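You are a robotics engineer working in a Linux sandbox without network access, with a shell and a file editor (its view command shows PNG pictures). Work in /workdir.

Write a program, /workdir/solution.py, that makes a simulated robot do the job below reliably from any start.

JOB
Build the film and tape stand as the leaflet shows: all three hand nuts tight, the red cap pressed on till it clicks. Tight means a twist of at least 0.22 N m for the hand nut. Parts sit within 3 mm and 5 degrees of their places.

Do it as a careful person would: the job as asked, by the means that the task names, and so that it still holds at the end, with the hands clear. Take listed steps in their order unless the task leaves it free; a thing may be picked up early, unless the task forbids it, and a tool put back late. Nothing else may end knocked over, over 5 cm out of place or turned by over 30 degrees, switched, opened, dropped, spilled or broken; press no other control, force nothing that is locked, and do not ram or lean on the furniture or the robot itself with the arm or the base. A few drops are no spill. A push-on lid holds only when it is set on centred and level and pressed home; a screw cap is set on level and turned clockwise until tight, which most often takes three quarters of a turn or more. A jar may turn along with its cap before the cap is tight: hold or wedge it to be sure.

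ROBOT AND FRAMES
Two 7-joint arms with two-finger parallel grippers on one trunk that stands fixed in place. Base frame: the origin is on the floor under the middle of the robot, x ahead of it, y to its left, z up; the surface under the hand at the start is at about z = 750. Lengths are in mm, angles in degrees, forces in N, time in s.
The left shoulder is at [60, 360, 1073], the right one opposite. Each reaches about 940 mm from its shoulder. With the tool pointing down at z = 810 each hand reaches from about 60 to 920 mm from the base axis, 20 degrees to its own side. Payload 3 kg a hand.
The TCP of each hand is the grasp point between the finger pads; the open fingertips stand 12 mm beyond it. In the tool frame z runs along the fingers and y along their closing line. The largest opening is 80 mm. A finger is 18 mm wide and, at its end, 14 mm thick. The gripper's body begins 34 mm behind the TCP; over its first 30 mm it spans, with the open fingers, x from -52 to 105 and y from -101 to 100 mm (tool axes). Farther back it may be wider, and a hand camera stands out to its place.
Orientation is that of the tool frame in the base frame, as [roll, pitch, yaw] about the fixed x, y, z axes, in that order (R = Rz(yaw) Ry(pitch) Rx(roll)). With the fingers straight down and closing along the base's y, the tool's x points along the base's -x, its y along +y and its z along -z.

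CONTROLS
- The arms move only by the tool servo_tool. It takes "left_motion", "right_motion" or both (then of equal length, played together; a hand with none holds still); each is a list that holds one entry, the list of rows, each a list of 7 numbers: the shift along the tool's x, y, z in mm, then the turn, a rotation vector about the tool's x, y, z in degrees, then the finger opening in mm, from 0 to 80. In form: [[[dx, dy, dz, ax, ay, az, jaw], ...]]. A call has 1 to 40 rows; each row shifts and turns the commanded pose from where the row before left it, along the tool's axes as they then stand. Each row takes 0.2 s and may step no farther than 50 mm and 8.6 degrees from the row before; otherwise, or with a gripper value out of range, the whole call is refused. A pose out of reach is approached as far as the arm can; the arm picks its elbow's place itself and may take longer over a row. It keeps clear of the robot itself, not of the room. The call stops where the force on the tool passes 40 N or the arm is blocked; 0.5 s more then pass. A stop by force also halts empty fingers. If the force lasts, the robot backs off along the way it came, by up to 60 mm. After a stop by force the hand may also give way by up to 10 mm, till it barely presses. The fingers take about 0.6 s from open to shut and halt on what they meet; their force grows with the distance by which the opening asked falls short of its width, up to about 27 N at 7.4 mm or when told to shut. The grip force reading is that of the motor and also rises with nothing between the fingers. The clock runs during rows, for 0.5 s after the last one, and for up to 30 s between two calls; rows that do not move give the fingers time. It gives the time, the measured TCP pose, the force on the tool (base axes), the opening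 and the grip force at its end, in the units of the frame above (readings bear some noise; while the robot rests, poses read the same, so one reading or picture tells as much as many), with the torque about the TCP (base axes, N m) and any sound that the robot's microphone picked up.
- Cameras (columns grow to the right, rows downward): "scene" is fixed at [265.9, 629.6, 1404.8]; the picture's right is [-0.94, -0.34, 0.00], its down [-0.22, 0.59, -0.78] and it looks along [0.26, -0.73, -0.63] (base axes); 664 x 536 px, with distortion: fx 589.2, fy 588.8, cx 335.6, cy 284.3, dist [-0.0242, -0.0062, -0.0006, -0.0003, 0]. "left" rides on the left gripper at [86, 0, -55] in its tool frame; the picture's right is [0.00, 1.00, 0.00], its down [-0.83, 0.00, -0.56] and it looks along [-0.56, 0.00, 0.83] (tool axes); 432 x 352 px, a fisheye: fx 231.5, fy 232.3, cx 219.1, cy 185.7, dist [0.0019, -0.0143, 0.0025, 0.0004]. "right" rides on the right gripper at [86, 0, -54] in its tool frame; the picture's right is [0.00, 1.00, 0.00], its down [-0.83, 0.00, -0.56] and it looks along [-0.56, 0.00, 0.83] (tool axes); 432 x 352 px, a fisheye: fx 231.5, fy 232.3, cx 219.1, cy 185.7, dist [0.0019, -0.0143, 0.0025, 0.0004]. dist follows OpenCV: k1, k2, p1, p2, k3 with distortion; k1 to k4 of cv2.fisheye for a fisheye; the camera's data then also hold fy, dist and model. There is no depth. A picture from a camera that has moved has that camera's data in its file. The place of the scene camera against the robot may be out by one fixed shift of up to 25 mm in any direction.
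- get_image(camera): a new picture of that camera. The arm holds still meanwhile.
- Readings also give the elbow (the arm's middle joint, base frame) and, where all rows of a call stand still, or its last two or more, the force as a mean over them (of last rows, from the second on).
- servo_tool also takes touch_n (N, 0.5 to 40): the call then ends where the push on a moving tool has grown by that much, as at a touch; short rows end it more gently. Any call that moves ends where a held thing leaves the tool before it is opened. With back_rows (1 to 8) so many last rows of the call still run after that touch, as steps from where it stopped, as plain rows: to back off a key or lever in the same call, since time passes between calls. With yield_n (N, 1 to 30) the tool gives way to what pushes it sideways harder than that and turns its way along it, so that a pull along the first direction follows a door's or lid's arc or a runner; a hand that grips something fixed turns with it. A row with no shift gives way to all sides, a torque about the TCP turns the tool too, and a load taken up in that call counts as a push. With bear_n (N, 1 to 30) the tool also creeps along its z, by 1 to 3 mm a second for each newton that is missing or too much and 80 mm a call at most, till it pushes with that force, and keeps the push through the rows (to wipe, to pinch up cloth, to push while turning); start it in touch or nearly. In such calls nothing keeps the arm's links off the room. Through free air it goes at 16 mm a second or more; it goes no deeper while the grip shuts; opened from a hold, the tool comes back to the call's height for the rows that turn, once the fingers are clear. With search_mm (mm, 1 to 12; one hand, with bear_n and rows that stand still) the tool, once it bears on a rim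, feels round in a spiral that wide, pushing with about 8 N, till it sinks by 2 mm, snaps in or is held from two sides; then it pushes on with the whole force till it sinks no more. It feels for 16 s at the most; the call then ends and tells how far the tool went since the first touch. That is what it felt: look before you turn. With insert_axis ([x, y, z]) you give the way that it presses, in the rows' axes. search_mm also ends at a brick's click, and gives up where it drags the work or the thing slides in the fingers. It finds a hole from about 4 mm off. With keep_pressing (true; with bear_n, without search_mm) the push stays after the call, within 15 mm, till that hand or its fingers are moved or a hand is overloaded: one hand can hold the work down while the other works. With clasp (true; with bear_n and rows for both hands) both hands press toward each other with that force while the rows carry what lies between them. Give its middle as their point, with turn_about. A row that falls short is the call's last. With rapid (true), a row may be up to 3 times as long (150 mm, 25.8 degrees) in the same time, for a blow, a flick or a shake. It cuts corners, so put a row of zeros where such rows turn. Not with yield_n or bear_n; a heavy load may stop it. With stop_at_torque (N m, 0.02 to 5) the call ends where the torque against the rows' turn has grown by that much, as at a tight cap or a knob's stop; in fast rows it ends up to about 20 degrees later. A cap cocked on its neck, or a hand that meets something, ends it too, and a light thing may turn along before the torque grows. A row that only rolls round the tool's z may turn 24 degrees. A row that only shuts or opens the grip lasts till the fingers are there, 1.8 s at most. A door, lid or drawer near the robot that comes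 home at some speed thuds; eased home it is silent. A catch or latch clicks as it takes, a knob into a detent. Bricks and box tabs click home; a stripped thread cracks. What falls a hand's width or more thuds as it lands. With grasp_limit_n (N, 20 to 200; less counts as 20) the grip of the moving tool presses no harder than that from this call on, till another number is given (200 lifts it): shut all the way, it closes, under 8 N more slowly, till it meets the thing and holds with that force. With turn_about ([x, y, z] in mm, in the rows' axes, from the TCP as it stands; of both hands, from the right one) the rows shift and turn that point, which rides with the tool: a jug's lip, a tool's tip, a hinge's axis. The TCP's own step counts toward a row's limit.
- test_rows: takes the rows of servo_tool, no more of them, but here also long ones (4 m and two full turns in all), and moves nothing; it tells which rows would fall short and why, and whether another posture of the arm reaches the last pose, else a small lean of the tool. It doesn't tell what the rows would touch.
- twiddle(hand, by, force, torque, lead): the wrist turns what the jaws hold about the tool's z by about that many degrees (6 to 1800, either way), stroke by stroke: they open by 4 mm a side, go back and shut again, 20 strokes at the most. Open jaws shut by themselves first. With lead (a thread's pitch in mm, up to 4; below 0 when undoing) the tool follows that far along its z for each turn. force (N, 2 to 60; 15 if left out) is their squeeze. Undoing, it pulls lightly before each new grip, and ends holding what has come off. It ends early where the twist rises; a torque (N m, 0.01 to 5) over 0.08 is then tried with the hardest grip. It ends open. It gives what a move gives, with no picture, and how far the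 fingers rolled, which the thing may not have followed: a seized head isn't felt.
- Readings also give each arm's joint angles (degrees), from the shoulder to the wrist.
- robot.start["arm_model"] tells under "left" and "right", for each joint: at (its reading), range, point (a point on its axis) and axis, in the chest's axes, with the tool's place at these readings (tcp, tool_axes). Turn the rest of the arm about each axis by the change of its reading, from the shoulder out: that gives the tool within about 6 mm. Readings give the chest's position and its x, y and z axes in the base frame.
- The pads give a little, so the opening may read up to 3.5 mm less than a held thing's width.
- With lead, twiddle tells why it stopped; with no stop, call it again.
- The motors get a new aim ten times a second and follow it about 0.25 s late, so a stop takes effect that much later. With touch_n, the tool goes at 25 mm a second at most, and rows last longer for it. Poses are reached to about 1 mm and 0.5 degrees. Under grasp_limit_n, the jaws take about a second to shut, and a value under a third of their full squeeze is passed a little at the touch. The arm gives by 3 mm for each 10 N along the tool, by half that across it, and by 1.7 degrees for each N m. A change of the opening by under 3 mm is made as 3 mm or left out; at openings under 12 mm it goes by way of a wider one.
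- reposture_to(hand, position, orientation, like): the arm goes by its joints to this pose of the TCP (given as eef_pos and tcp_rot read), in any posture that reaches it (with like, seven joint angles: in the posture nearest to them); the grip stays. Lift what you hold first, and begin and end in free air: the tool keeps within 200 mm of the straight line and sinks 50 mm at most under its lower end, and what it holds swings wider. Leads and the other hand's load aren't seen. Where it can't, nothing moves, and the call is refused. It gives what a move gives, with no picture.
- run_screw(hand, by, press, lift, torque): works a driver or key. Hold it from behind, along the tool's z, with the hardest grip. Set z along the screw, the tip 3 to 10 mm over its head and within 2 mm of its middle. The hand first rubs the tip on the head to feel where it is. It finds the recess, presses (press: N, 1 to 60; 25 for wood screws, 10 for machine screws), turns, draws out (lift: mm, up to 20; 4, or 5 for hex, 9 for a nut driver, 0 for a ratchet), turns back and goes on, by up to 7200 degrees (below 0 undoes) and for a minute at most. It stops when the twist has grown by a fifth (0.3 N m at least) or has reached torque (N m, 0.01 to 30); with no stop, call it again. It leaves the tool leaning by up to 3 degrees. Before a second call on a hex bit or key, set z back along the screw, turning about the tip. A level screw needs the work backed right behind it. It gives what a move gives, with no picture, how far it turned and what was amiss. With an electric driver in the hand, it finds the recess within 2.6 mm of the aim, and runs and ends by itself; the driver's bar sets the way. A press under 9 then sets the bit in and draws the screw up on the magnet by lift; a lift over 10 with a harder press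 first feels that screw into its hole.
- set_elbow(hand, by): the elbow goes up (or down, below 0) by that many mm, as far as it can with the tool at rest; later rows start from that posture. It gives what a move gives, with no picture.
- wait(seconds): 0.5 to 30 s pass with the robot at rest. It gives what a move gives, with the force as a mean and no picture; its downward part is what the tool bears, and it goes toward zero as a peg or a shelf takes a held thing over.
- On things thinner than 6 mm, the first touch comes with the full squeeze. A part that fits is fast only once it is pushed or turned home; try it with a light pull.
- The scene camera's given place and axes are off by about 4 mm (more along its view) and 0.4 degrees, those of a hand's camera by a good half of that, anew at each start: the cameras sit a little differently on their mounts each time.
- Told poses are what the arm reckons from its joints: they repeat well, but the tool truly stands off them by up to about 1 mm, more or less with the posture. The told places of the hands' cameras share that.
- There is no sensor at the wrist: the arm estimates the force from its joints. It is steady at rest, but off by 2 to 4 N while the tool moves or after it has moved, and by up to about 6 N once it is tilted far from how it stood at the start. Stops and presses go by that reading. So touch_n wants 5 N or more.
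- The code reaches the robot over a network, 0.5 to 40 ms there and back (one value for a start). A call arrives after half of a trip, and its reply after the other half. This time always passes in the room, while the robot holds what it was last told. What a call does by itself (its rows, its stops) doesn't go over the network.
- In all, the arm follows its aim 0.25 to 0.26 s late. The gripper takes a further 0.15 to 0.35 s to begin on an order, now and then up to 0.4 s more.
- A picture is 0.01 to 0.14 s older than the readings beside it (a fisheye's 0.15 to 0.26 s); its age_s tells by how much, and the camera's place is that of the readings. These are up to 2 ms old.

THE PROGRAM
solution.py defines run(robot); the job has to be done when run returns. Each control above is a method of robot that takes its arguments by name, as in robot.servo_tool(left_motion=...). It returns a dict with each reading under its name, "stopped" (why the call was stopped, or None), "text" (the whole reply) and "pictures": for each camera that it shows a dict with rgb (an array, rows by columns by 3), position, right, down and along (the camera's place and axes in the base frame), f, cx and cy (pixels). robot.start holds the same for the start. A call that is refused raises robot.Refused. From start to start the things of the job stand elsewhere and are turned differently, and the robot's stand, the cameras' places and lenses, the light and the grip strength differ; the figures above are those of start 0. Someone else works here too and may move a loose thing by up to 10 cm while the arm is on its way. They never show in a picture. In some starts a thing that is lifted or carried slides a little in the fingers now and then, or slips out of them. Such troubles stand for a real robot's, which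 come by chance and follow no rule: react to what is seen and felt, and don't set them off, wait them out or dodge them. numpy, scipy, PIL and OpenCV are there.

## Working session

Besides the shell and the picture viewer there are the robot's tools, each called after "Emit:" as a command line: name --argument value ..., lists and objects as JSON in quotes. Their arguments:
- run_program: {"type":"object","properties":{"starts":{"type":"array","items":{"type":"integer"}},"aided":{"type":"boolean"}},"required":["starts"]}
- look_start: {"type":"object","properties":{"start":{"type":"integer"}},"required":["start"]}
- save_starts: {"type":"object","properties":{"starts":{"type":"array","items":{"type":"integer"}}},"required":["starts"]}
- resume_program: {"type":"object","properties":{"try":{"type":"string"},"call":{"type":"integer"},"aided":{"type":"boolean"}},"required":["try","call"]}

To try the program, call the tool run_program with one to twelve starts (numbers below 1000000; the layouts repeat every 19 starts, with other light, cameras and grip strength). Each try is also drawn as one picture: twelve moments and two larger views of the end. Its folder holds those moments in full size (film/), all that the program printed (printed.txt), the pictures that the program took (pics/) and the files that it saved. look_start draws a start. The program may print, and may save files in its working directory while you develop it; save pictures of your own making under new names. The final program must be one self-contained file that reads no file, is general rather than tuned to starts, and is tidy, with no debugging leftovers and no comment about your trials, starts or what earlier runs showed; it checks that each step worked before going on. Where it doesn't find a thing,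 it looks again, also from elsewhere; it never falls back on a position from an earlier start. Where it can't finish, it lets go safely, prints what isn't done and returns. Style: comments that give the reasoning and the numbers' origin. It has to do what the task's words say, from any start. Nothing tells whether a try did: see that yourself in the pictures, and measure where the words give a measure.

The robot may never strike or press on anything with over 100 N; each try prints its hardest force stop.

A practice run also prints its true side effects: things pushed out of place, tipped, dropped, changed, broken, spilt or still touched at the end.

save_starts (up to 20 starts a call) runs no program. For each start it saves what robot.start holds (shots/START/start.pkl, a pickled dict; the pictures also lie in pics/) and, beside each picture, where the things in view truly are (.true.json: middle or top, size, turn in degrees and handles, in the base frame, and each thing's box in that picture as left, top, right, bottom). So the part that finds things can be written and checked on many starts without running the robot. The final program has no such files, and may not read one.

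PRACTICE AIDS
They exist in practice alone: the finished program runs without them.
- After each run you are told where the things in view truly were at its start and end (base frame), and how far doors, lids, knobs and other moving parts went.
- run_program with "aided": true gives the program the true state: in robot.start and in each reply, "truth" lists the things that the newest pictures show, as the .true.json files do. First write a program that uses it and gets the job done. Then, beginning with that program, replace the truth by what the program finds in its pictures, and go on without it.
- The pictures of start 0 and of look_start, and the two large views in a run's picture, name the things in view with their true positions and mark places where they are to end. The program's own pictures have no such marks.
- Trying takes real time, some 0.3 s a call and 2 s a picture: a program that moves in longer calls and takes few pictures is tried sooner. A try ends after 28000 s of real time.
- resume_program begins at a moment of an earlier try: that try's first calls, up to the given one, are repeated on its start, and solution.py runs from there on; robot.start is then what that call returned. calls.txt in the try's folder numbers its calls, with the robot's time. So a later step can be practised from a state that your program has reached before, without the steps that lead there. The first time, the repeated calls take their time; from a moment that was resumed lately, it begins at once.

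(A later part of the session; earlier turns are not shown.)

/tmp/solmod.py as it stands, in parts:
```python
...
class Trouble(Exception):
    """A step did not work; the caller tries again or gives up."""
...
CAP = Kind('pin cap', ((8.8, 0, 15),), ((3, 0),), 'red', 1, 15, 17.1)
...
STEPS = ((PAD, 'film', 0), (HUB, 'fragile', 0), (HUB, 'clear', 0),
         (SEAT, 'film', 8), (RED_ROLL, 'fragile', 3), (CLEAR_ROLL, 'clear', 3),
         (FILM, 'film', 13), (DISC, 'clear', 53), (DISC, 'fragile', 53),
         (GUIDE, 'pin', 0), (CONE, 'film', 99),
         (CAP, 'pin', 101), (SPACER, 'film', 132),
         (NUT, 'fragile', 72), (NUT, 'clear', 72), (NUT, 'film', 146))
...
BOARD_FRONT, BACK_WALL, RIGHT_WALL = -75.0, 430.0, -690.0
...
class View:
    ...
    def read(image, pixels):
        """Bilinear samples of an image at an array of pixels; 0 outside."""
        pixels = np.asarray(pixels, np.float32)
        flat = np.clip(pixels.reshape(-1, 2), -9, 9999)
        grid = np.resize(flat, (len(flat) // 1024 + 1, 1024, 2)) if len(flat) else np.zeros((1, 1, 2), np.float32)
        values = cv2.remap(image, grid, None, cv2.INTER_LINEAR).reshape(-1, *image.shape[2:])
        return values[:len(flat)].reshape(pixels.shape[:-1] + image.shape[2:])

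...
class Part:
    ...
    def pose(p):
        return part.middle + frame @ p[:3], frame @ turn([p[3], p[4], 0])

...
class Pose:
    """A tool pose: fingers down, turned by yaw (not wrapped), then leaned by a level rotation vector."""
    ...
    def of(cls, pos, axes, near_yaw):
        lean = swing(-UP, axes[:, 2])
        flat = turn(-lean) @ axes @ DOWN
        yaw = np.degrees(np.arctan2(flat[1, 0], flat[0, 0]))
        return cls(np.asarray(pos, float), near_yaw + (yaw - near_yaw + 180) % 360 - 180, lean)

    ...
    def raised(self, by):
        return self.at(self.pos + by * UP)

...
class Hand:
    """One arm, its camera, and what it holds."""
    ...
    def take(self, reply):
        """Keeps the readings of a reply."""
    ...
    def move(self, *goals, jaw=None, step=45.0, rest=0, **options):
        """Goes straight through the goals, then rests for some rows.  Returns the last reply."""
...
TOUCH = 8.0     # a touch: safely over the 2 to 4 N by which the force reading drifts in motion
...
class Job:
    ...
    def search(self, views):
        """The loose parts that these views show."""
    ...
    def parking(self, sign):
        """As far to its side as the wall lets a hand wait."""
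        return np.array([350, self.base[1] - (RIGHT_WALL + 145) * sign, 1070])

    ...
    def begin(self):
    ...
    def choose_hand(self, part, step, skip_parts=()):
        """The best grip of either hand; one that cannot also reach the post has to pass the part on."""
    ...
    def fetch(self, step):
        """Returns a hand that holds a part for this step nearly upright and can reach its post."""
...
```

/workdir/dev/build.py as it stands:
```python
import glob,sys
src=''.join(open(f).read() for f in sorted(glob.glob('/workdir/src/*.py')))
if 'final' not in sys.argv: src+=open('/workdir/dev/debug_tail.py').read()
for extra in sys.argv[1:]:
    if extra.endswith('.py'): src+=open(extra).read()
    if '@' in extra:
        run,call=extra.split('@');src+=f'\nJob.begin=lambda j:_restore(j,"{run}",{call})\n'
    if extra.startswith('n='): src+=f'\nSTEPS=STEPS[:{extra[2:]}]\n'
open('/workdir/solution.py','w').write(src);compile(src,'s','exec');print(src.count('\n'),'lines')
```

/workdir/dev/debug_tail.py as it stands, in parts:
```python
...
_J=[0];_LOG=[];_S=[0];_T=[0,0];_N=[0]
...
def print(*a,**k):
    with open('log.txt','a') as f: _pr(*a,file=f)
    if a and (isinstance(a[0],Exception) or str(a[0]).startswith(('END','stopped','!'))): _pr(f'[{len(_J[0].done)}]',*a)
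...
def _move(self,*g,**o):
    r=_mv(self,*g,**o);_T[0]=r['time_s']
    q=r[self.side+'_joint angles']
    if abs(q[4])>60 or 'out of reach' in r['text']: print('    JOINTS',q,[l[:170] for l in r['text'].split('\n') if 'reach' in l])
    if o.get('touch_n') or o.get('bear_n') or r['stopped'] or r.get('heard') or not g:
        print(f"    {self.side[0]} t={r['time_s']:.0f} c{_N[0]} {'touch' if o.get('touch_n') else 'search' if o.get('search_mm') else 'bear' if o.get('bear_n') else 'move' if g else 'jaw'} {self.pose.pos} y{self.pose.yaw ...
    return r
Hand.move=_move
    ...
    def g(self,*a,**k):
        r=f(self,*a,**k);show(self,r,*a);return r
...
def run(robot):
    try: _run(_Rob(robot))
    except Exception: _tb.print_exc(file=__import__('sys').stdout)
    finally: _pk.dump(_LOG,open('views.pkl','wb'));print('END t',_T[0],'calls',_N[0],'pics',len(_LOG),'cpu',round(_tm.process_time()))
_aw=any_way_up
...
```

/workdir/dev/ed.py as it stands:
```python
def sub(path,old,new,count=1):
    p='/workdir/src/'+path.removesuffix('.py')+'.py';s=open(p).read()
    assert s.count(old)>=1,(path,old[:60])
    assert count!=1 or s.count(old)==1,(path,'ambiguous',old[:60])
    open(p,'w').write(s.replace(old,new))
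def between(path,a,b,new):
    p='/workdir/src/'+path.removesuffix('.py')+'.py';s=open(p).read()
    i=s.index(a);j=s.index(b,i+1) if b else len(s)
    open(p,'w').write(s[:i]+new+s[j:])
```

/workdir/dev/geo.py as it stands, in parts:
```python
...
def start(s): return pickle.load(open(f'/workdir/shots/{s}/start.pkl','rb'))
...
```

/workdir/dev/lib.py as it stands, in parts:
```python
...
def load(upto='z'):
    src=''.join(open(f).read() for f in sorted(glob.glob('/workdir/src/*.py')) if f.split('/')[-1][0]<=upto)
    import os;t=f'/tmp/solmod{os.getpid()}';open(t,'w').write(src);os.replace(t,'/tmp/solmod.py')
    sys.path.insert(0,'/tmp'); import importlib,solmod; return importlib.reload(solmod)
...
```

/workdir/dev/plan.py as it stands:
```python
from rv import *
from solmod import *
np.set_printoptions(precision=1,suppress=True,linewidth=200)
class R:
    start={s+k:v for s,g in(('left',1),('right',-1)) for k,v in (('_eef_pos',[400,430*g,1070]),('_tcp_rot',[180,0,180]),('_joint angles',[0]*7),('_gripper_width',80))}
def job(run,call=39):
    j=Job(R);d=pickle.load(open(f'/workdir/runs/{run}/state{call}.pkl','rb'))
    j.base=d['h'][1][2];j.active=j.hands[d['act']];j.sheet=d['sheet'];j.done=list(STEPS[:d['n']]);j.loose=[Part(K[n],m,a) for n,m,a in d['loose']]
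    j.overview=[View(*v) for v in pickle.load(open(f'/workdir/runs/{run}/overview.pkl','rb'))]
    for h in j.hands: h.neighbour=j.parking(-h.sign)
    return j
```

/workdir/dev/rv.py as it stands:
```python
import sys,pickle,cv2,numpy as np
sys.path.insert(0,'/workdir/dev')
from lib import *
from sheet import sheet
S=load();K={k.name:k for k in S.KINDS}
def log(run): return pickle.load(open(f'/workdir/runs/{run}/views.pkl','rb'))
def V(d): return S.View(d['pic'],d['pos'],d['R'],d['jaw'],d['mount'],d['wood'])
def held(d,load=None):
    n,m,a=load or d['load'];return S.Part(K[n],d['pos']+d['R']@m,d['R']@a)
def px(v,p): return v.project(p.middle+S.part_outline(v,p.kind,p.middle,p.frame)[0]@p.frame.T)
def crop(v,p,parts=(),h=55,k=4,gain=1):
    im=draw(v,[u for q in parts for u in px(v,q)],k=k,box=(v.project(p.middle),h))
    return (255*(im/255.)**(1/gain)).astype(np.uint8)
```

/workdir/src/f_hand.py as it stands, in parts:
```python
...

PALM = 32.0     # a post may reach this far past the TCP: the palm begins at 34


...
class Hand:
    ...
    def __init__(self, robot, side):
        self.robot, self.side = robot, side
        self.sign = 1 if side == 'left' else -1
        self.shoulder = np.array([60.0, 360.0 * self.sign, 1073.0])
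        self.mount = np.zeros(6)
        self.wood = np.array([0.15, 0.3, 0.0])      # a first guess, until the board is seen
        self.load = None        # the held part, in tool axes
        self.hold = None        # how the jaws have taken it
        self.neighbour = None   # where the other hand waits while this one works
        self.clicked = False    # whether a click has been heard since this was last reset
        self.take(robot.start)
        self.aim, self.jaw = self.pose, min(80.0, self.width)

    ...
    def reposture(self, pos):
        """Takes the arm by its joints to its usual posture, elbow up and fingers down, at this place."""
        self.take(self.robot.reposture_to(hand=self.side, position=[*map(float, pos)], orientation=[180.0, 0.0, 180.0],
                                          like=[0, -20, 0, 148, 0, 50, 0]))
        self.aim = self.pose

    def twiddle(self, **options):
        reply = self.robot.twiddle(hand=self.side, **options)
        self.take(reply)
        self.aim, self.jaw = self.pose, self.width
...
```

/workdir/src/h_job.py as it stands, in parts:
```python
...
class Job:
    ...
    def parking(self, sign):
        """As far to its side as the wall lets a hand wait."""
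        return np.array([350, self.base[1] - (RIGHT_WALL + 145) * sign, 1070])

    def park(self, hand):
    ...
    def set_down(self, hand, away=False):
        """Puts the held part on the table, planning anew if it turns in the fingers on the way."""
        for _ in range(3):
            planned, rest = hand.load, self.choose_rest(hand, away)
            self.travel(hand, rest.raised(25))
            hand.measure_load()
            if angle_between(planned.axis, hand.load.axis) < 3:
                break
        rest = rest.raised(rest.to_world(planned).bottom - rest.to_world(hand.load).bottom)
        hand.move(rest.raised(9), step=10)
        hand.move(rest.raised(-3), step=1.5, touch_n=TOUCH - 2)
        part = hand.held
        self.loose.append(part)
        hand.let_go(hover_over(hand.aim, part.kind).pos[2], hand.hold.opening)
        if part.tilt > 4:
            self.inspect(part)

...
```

```bash
cd /workdir && cat > /tmp/s3.py <<'EOF'
from plan import *
L=log('047_start101')
for i in range(63,69):
    d=L[i];print(i,d['side'],d['call'],d['pos'],Pose.of(d['pos'],d['R'],0).yaw,Pose.of(d['pos'],d['R'],0).lean)
j=job('047_start101',225);print(j.base,[(p.kind.name,p.middle) for p in j.loose])
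d=L[64];h=j.hands[1];h.aim=h.pose=Pose.of(d['pos'],d['R'],0)
p=[p for p in j.loose if p.kind is CAP][0]
c=j.choose_hand(p,STEPS[11]);print(c.hand.side,c.pose,c.cost)
print(j.parking(1),j.parking(-1))
EOF
dev/py /tmp/s3.py
```

```text
63 right 220 [534.4 -69.1 971. ] -9.100000000000023 [ 0.1 -0.   0. ]
64 right 226 [476.8 -56.8 966.1] -9.200698135245204 [ 0.4  0.1 -0. ]
65 left 230 [623.2 166.7 811.3] 20.352628313164416 [-7.2 18.6  0. ]
66 right 237 [425.9 -41.  922.3] 23.099999999999994 [ 0.1  0.  -0. ]
67 right 239 [420.7 -16.4 922.7] -0.8999999999999773 [-0.1  0.   0. ]
68 right 241 [490.5 -76.3 952.1] 99.0 [ 0.  -0.2  0. ]
[521.5  61.  765.9  -0.2] [('hand nut', array([671. ,  66.8, 765.2])), ('hand nut', array([689.3, 136.2, 765. ])), ('hand nut', array([715.4, -21.6, 765.6])), ('brass spacer', array([627.7,   2. , 764.6])), ('pin cap', array([621.8, 166.7, 762.2]))]
left Pose(pos=array([621.8, 166.7, 772. ]), yaw=np.float64(20.162247129919024), lean=array([-7.1, 18.5,  0. ])) 67.16187099475306
[ 350.  606. 1070.] [ 350. -484. 1070.]
```

```bash
cd /workdir && cat > /tmp/x10.py <<'EOF'
_mv2=Hand.move
def _move2(self,*g,**o):
    r=_mv2(self,*g,**o)
    print('   M',self.side,_N[0],r['time_s'],self.pose.pos,round(self.pose.yaw),'goal',g[-1].pos if g else '',round(g[-1].yaw) if g else '',r[self.side+'_joint angles'],r[self.side+'_elbow'],r[self.side+'_force'],[l[:200] for l in r['text'].split('\n') if 'reach' in l or 'block' in l or 'slow' in l or 'clear' in l])
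    return r
Hand.move=_move2
def _b(j):
    j.begin();h=j.hands[1];print(h.pose, j.hands[0].pose)
    try: j.fetch(STEPS[11])
    except Trouble as t:
        print(t)
        for _ in range(3): h.move(rest=3)
        print(h.robot.get_image(camera='scene')['text'][:100])
Job.build=_b
EOF
python3 dev/build.py /tmp/x10.py 047_start101@225
```

```text
2087 lines
```

Emit:
resume_program --try "047_start101" --call 225 --aided true

```text
start 101: the program ran to its end; ended at 464 s after 9 calls; force stops 0; side effects: none; picture: runs/048_start101/film.png
truly, at the start (base frame, mm): tape hub middle [476.0, 307.0, 782.0], turned -26.0 degrees; clear tape roll middle [652.0, 454.0, 780.0], turned -76.0 degrees; cover disc middle [502.0, -181.0, 765.0], turned -177.0 degrees; tape hub middle [502.0, 464.0, 782.0], turned -60.0 degrees; red tape roll middle [656.0, 302.0, 780.0], turned 15.0 degrees; cover disc middle [513.0, -309.0, 765.0], turned -90.0 degrees; brake pad middle [811.0, -283.0, 754.0], turned -175.0 degrees; film seat middle [614.0, -249.0, 766.0], turned -175.0 degrees; black film roll middle [626.0, -354.0, 806.0], turned -114.0 degrees; film cone middle [623.0, -158.0, 772.0], turned -90.0 degrees; brass spacer middle [629.0, 1.0, 763.0], turned 56.0 degrees; film guide middle [713.0, -240.0, 806.0], turned -90.0 degrees; pin cap middle [621.0, 168.0, 764.0], turned -19.0 degrees; hand nut middle [690.0, 136.0, 764.0], turned 33.0 degrees; hand nut middle [672.0, 66.0, 764.0], turned 172.0 degrees; hand nut middle [717.0, -22.0, 764.0], turned 159.0 degrees
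truly, at the end (base frame, mm): tape hub middle [523.0, 174.0, 792.0], turned -32.0 degrees; clear tape roll middle [523.0, 174.0, 793.0], turned -73.0 degrees; cover disc middle [523.0, 63.0, 828.0], turned 97.0 degrees; tape hub middle [522.0, 63.0, 792.0], turned -32.0 degrees; red tape roll middle [522.0, 62.0, 793.0], turned -77.0 degrees; cover disc middle [523.0, 175.0, 828.0], turned -111.0 degrees; brake pad middle [537.0, -68.0, 770.0], turned 157.0 degrees; film seat middle [537.0, -68.0, 784.0], turned -176.0 degrees; black film roll middle [537.0, -68.0, 829.0], turned -115.0 degrees; film cone middle [537.0, -68.0, 881.0], turned -91.0 degrees; brass spacer middle [629.0, 1.0, 763.0], turned 56.0 degrees; film guide middle [483.0, -19.0, 816.0], turned -34.0 degrees; pin cap middle [621.0, 168.0, 764.0], turned -19.0 degrees; hand nut middle [690.0, 136.0, 764.0], turned 33.0 degrees; hand nut middle [672.0, 66.0, 764.0], turned 172.0 degrees; hand nut middle [717.0, -22.0, 764.0], turned 159.0 degrees
[11] ! STOP c 230 stopped in row 6 (right hand): the arm was blocked; the commanded pose is now the measured one
[11] the right hand was stopped in row 6 (right hand): the arm was blocked; the commanded pose is now the measured one
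[11] END t 464.2 calls 234 pics 1 cpu 5
```

```bash
cd /workdir && cut -c1-330 runs/048_start101/log.txt
```

```text
Pose(pos=array([476.7, -57. , 965.9]), yaw=np.float64(-9.200698135245176), lean=array([ 0.4,  0.1, -0. ])) Pose(pos=array([ 350.5,  602.9, 1069.9]), yaw=np.float64(0.20017453314670774), lean=array([-0.1,  0.2,  0. ]))
   M right 226 446.7 [ 351.7 -484.5 1070.7] 0 goal [ 350. -484. 1070.] 0 [22.8, -55.7, -39.5, 155.1, -33.0, 76.0, 6.7] [-126.8, -496.1, 1304.2] [2.3, 0.0, -0.1] []
   M left 227 451.8 [622.5 167.2 811.9] 20 goal [621.8 166.7 812. ] 20 [10.5, 37.3, 6.0, 103.2, 9.6, 55.9, 29.4] [310.8, 304.8, 1274.9] [0.5, -0.1, -0.9] []
   M left 229 457.7 [ 350.   606.1 1070.5] 0 goal [ 350.  606. 1070.] 0 [-15.0, -32.3, -23.5, 147.9, -13.7, 62.9, -29.0] [-50.1, 364.9, 1379.9] [0.0, -0.4, -0.1] []
! STOP c 230 stopped in row 6 (right hand): the arm was blocked; the commanded pose is now the measured one
    r t=461 c230 move [ 380.3 -416.9 1070.8] y23 F[1.5 1.2 0.4] w39.1 g0.0  arm was blocked; the commanded pose is now the measured one 
   M right 230 460.9 [ 380.3 -416.9 1070.8] 23 goal [621.9 167.5 810.6] 215 [31.5, -51.1, -36.4, 154.5, -29.4, 72.8, -7.0] [-88.0, -509.0, 1323.0] [1.5, 1.2, 0.4] ['stopped in row 6 (right hand): the arm was blocked; the commanded pose is now the measured one']
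the right hand was stopped in row 6 (right hand): the arm was blocked; the commanded pose is now the measured one
    r t=462 c231 jaw [ 380.3 -417.  1070.8] y23 F[1.6 1.3 0.4] w39.1 g0.1  
   M right 231 462.0 [ 380.3 -417.  1070.8] 23 goal   [31.6, -51.1, -36.4, 154.5, -29.4, 72.8, -6.9] [-88.0, -509.0, 1323.0] [1.6, 1.3, 0.4] []
    r t=463 c232 jaw [ 380.3 -417.  1070.8] y23 F[1.5 1.2 0.4] w39.1 g0.1  
   M right 232 463.1 [ 380.3 -417.  1070.8] 23 goal   [31.6, -51.1, -36.4, 154.5, -29.4, 72.8, -6.9] [-88.0, -509.0, 1323.0] [1.5, 1.2, 0.4] []
    r t=464 c233 jaw [ 380.3 -417.  1070.8] y23 F[1.6 1.2 0.4] w39.1 g0.1  
   M right 233 464.2 [ 380.3 -417.  1070.8] 23 goal   [31.6, -51.1, -36.4, 154.5, -29.4, 72.8, -6.9] [-88.0, -509.0, 1323.0] [1.6, 1.2, 0.4] []
taken
END t 464.2 calls 234 pics 1 cpu 5
```

View /workdir/runs/048_start101/film.png

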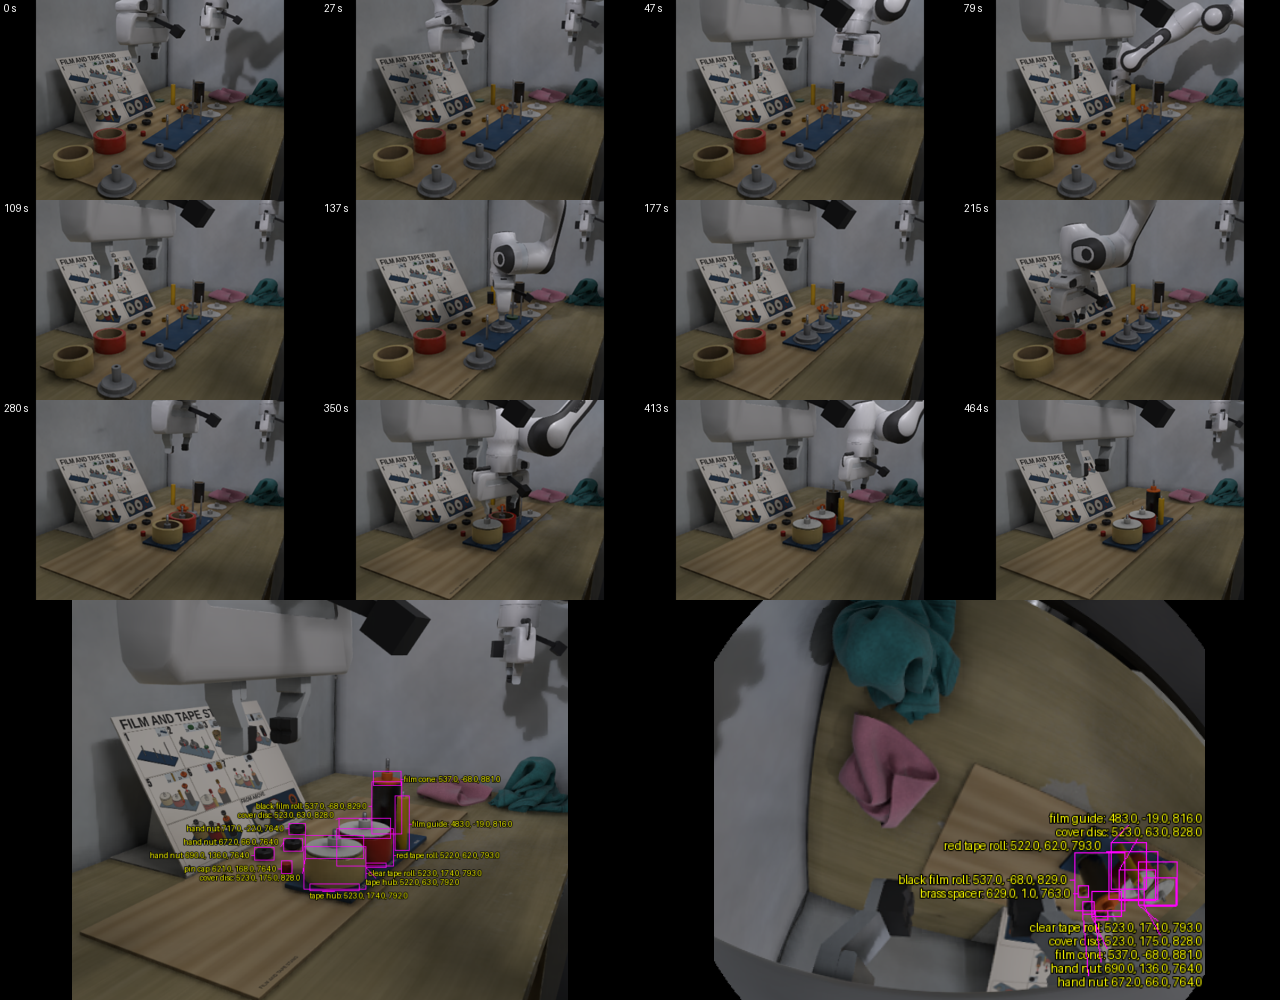

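```bash
cd /workdir && python3 - <<'EOF'
import pickle,numpy as np
d=pickle.load(open('/workdir/shots/0/start.pkl','rb'))
m=d['arm_model']['right']
print(m)
EOF
grep -l "arm was blocked" runs/*/log.txt
```

```text
{'at': [6.13, -19.34, 6.09, 148.26, 2.52, 50.87, 10.2], 'range': [[-164.0, 164.0], [-99.0, 99.0], [-164.0, 164.0], [6.0, 174.0], [-164.0, 164.0], [-33.0, 179.0], [-209.0, 119.0]], 'point': [[60.0, -360.0, 0.0], [60.0, -360.0, 0.0], [-44.0, -371.2, 298.2], [32.0, -354.2, 325.3], [376.1, -288.2, 147.8], [376.1, -288.2, 147.8], [462.9, -272.6, 41.0]], 'axis': [[0.0, 0.0, 1.0], [-0.1067, 0.9943, 0.0], [-0.3292, -0.0353, 0.9436], [-0.2056, 0.978, -0.0351], [0.7648, 0.1382, -0.6293], [-0.1786, 0.9839, -0.001], [0.0026, -0.0005, -1.0]], 'slides': [False, False, False, False, False, False, False], 'tcp': [463.2, -272.6, -59.0], 'tool_axes': [[-1.0, -0.0016, -0.0026], [-0.0016, 1.0, -0.0005], [0.0026, -0.0005, -1.0]]}
runs/047_start101/log.txt
runs/048_start101/log.txt
```

```bash
cd /workdir && grep -h "twiddle" runs/047_*/log.txt runs/045_*/log.txt | sed -e 's/.*\] \(-\?[0-9.]*\|None\) //' | sed -e 's/^[^[]*\[[^,]*,[^,]*, //' | cut -c1-200 | sed -e 's/[0-9]\.[0-9]*\]/X]/' | sort | uniq -c | sort -rn | head -30; grep -h "twiddle" runs/047_start103/log.txt | cut -c1-260; for s in runs/047_* runs/045_*; do echo -n "$(grep -h ' jaw .* g[0-9]' $s/log.txt | sed -e 's/.* g\([0-9.]*\).*/\1/' | sort -n | tail -1) "; done
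```

```text
    132 
     34 X] the twist at the wrist rose to the torque asked for 
     32 -X] the twist at the wrist rose to the torque asked for 
      1 X] the grip shut on nothing 
    twiddle t=1103 c502 [623.5 -35.6 857.8] 1020.0 7 [-0.1, -0.16, -0.05] None 
    twiddle t=1167 c503 [623.7 -37.3 854.8] 900.0 6 [-0.06, -0.07, -0.2] None 
    twiddle t=1204 c504 [623.3 -36.9 853.3] 248.0 4 [0.06, 0.29, -0.18] the twist at the wrist rose to the torque asked for 
    twiddle t=1308 c523 [623.   74.3 859.4] 1130.0 7 [0.01, 0.18, 0.09] None 
    twiddle t=1373 c524 [622.8  74.7 856.7] 900.0 6 [-0.03, 0.05, 0.06] None 
    twiddle t=1400 c525 [622.8  74.8 856.4] 149.0 3 [-0.34, -0.04, -0.01] the twist at the wrist rose to the torque asked for 
    twiddle t=1513 c554 [ 637.4 -168.6  935.4] 990.0 7 [-0.29, 0.06, 0.12] None 
    twiddle t=1577 c555 [ 637.  -168.3  932.7] 900.0 6 [-0.32, 0.18, 0.05] None 
    twiddle t=1615 c556 [ 637.  -168.3  932.2] 300.0 4 [-0.36, -0.16, 0.04] the twist at the wrist rose to the torque asked for 
40.5 37.4 27.6 29.4 40.7 28.7 36.8 36.3 32.5 25.4 39.6 28.5 34.4 38.6 30.5 36.5 28.5 27.8 23.5 43.5 38.4 28.8 33.6 28.5 
```

```bash
cd /workdir && python3 - <<'EOF'
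import re,glob
for f in sorted(glob.glob('runs/04[57]_*/log.txt')+glob.glob('runs/037_*/log.txt')):
    out=[];tot=0
    for l in open(f):
        if l.startswith('STEP') and tot: out.append(f'{tot:.0f}({last:.0f})');tot=0
        m=re.search(r'twiddle t=\d+ c\d+ \[.*?\] (\S+) (\S+) ',l)
        if m: last=float(m.group(1)) if m.group(1)!='None' else 0;tot+=last
    if tot: out.append(f'{tot:.0f}({last:.0f})')
    print(f[5:-8],*out,end=' | ')
EOF
echo; grep -B8 -A25 "shut on nothing" runs/04[57]_*/log.txt | cut -c1-200 | head -60
```

```text
037_start68 2173(223) 2169(149) 2180(300) | 037_start69 2173(223) 2196(326) 2190(300) | 037_start70 | 037_start71 2149(149) 2196(326) 2186(326) | 037_start72 | 037_start73 | 037_start74 2205(215) 2155(315) 2169(149) | 037_start79 | 037_start80 2150(150) 2155(85) 2180(130) | 037_start84 | 037_start85 2201(101) 2179(249) 2171(101) | 037_start94 2149(149) 2162(222) 2198(248) | 045_start76 | 045_start77 | 045_start78 2168(78) 2156(326) 2170(120) | 045_start81 2139(149) 2186(126) 2186(326) | 045_start82 2153(223) 2171(101) 2189(249) | 045_start83 2164(184) 2185(125) 2180(280) | 045_start86 2194(274) 2144(64) 2185(125) | 045_start87 2149(149) 2195(125) 2184(274) | 045_start88 2173(223) 2186(326) 2190(300) | 045_start89 2169(249) 2169(149) 2190(300) | 045_start90 2149(149) 2196(316) 2185(325) | 045_start91 2174(184) 2190(300) 2176(326) | 047_start100 2173(253) 2165(125) 2195(315) | 047_start101 2154(224) 2172(102) 2171(311) | 047_start102 2164(184) 2185(125) 2173(143) | 047_start103 2168(248) 2179(149) 2190(300) | 047_start104 2179(249) 2176(326) 2171(101) | 047_start92 2358(248) 2162(142) 2154(274) | 047_start93 2175(185) 2174(264) 2169(149) | 047_start95 2139(149) 2160(300) 2188(248) | 047_start96 2164(184) 2170(260) 2196(326) | 047_start97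 2153(63) 2139(149) 2175(125) | 047_start98 2159(209) 2161(111) 2174(134) | 047_start99 2149(149) 2171(101) 2185(125) | 
runs/047_start92/log.txt-    l t=572 c281 jaw [757.1 151.2 774.6] y2 F[-1.2 -1.2  0.5] w32.7 g27.8  
runs/047_start92/log.txt-  load v81 foot=[-0.7 -0.4 17.9] ax=[-0.   0.3] r=0.78
runs/047_start92/log.txt-  load v82 foot=[-0.7 -0.3 17.3] ax=[-0.   0.3] r=1.07
runs/047_start92/log.txt-  base v82 [573.5 -41.  766.2  -0.3] 
runs/047_start92/log.txt-    l t=582 c287 touch [574.2 -39.3 869.6] y-62 F[ 0.5 -2.   0.1] w32.3 g27.6 ose now lies on the row's line, as far along as the tool got 
runs/047_start92/log.txt-  load v83 foot=[-0.8 -0.4 17.6] ax=[-0.1  0.3] r=1.03
runs/047_start92/log.txt-  base v83 [573.4 -41.2 766.2  -0.3] 
runs/047_start92/log.txt-    l t=585 c289 search [573.9 -39.7 864.4] y-62 F[ 0.  -1.8  1.1] w31.0 g27.6 d from two sides; the commanded pose is now the measured one 
runs/047_start92/log.txt:    twiddle t=608 c290 [573.2 -37.6 861. ] 190.0 2 [0.1, -0.15, 0.04] the grip shut on nothing 
runs/047_start92/log.txt-    l t=610 c291 jaw [573.2 -37.6 861. ] y-72 F[-0.7 -1.8  0.5] w48.5 g0.0  
runs/047_start92/log.txt-  base v84 [573.3 -41.4 766.2  -0.3] 
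runs/047_start92/log.txt-  base v85 [573.2 -41.5 766.2  -0.1] 
runs/047_start92/log.txt-  base v86 [573.5 -41.5 766.2  -0.3] 
runs/047_start92/log.txt-RISE None
runs/047_start92/log.txt-  reposture None
runs/047_start92/log.txt-  anyway v[103, 104, 105, 106, 107] [421.4  21.4 758.8] -> hand nut m=[421.9  20.7 758.6] ax=[0. 0.] r=1.11 t0 e298
runs/047_start92/log.txt-SURVEY 3 of 3 [] 
runs/047_start92/log.txt-    [('hand nut', 702, 156, 764), ('hand nut', 772, -87, 765), ('hand nut', 422, 21, 759)]
runs/047_start92/log.txt-  grip v108 left hand nut m=[702.4 157.  764.7] ax=[0. 0.] r=1.24 tcp=[702.4 157.  773.7] yaw=-159 lean=[ 0. -0.] w32 spare=123
runs/047_start92/log.txt-    l t=729 c349 touch [702.7 156.8 775.3] y-159 F[-1.1 -1.3  0.1] w54.5 g0.0  
runs/047_start92/log.txt-    l t=731 c350 jaw [702.7 156.8 775.3] y-159 F[-1.1 -1.6  0.4] w33.0 g27.8  
runs/047_start92/log.txt-  load v109 foot=[-0.2  0.8 18.7] ax=[0.  0.1] r=0.86
runs/047_start92/log.txt-  load v110 foot=[-0.3  0.7 18.7] ax=[0.  0.1] r=1.15
runs/047_start92/log.txt-  base v110 [573.5 -41.9 766.2  -0.3] 
runs/047_start92/log.txt-    l t=741 c356 touch [573.5 -37.8 869.2] y-136 F[-1.9 -2.2  0.3] w33.0 g28.3 ose now lies on the row's line, as far along as the tool got 
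runs/047_start92/log.txt-  load v111 foot=[-0.3  0.8 18.7] ax=[0.  0.1] r=1.11
runs/047_start92/log.txt-  base v111 [573.7 -41.4 765.9  -0.2] 
runs/047_start92/log.txt-    l t=747 c358 search [573.1 -37.5 864.3] y-135 F[-0.5 -1.6 -0.5] w33.0 g28.4 d from two sides; the commanded pose is now the measured one 
runs/047_start92/log.txt-    twiddle t=813 c359 [573.1 -37.  863.3] 1020.0 7 [-0.02, -0.09, 0.16] None 
runs/047_start92/log.txt-    twiddle t=876 c360 [573.3 -37.2 862.3] 900.0 6 [0.04, 0.03, 0.04] None 
runs/047_start92/log.txt-    twiddle t=913 c361 [573.1 -37.9 861.6] 248.0 4 [0.06, -0.03, 0.02] the twist at the wrist rose to the torque asked for 
runs/047_start92/log.txt-    l t=914 c362 jaw [573.1 -37.9 861.7] y-93 F[-0.5 -0.9 -0.2] w47.5 g0.1  
runs/047_start92/log.txt-  base v112 [573.3 -41.3 766.2  -0.3] 
runs/047_start92/log.txt-RISE -0.1
```

```bash
cd /workdir && cat > /tmp/e.py <<'EOF'
from ed import *
sub('h_job','''        """As far to its side as the wall lets a hand wait."""
        return np.array([350, self.base[1] - (RIGHT_WALL + 145) * sign, 1070])
''','''        """As far to its side as the wall lets a hand wait; nearer than 440 to the shoulder, the elbow swings out."""
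        aside = sign * self.base[1] - RIGHT_WALL - 145
        ahead = np.sqrt(max(440 ** 2 - (aside - SHOULDER[1]) ** 2, 290 ** 2))
        return np.array([SHOULDER[0] + ahead, sign * aside, 1070])
''')
sub('f_hand','''PALM = 32.0     # a post may reach this far past the TCP: the palm begins at 34
''','''SHOULDER = np.array([60.0, 360.0, 1073.0])      # the left one, from the job's text
PALM = 32.0     # a post may reach this far past the TCP: the palm begins at 34
''')
sub('f_hand',"np.array([60.0, 360.0 * self.sign, 1073.0])","SHOULDER * [1, self.sign, 1]")
sub('h_job',"hand.move(rest.raised(-3), step=1.5, touch_n=TOUCH - 2)","hand.move(rest.raised(-3), step=1, touch_n=TOUCH - 2)")
sub('f_hand','''        self.take(self.robot.reposture_to(hand=self.side, position=[*map(float, pos)], orientation=[180.0, 0.0, 180.0],
                                          like=[0, -20, 0, 148, 0, 50, 0]))
        self.aim = self.pose
''','''        try:
            self.take(self.robot.reposture_to(hand=self.side, position=[*map(float, pos)],
                                              orientation=[180.0, 0.0, 180.0], like=[0, -20, 0, 148, 0, 50, 0]))
        except self.robot.Refused as refusal:
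            raise Trouble(f'the {self.side} arm cannot take its usual posture') from refusal
        self.aim = self.pose
''')
EOF
dev/py /tmp/e.py; python3 - <<'EOF'
p='/workdir/dev/debug_tail.py';s=open(p).read()
s=s.replace("""    q=r[self.side+'_joint angles']
""","""    q=r[self.side+'_joint angles']
    if self.side=='right' and _J[0].base is not None:
        gap=r['right_elbow'][1]-_J[0].base[1]+700
        if gap<_E[0]: _E[:]=gap,_N[0]
""").replace("_N=[0]\n","_N=[0];_E=[999,0]\n",1).replace("'cpu',round(_tm.process_time()))","'cpu',round(_tm.process_time()),'elbow',np.round(_E))")
open(p,'w').write(s)
EOF
python3 dev/build.py;  time timeout 560 dev/py -u dev/planall.py 2>&1 | cut -c1-230
```

```text
2080 lines
0 13s pad:r(87,y51,p20,s61) down[-209.    0.] nut:r(17,y162,p0,s117)
1 16s seat:r(64,y34,p20,s26) down[-212.    0.] spacer:r(43,y206,p0,s54) nut:l(15,y-142,p0,s47)
2 11s cap:r(32,y-41,p0,s17) spacer:r(19,y-34,p0,s54) nut:l(57,y-16,p8,s14) down[-202.    0.]
3 12s pad:r(52,y7,p14,s22) down[-209.    0.] seat:r(15,y59,p0,s167) spacer:r(26,y179,p0,s131) nut:r(35,y158,p0,s84) nut:r(36,y152,p0,s62)
4 17s pad:r(60,y131,p14,s227) down[-209.    0.] cap:r(21,y-1,p0,s106) nut:l(25,y-23,p0,s47) nut:l(15,y5,p0,s8) nut:r(57,y180,p14,s145) down[-202.    0.]
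5 9s 
6 14s cap:l(68,y-181,p20,s133) down[-194.    0.]
7 22s CLEAR guide:r(-3,y-3,p0,s48) down[-196. -280.] DRAG [-22. -28.   0.] cost11 y-97 p14 pad:r(54,y28,p14,s14) down[-209.    0.] nut:l(55,y-3,p14,s22) down[-202.  -40.] nut:l(89,y-32,p8,s23) down[-202.    0.]
8 19s CLEAR guide:r(-3,y4,p0,s51) down[-196. -280.] DRAG [ -8. -50.   0.] cost26 y174 p26 CLEAR roll:r(-8,y4,p0,s104) down[-213. -160.] pad:r(82,y181,p32,s5) down[-209.    0.] cap:r(69,y170,p8,s22) down[-194.    0.] spacer:r(15,y1
9 13s nut:r(63,y174,p14,s171) down[-202.    0.]
10 10s nut:l(15,y18,p0,s33)
11 18s spacer:r(39,y174,p0,s127) nut:l(61,y-177,p20,s108) down[-202.    0.]
12 13s cap:r(52,y-37,p14,s120) down[-194.    0.] spacer:r(73,y6,p8,s24) down[-195.    0.] nut:r(36,y-19,p0,s38)
13 11s seat:r(29,y9,p0,s39) cap:r(32,y118,p0,s147) spacer:r(15,y132,p0,s127)
14 12s spacer:l(35,y-172,p0,s146)
15 12s pad:r(97,y67,p20,s21) down[-209.    0.] spacer:r(23,y-3,p0,s66) nut:l(17,y-199,p0,s103)
16 11s pad:r(63,y34,p14,s9) down[-209.    0.] nut:r(21,y2,p0,s34)
17 14s cap:r(79,y22,p8,s117) down[-194.    0.] spacer:r(39,y201,p0,s200)
18 18s CLEAR roll:r(-5,y-4,p0,s97) down[-213.  -80.] cap:r(20,y-3,p0,s56) spacer:r(73,y180,p20,s93) down[-195.    0.] nut:r(39,y136,p0,s192)
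real	4m27.336s
user	4m9.174s
sys	0m17.958s
```

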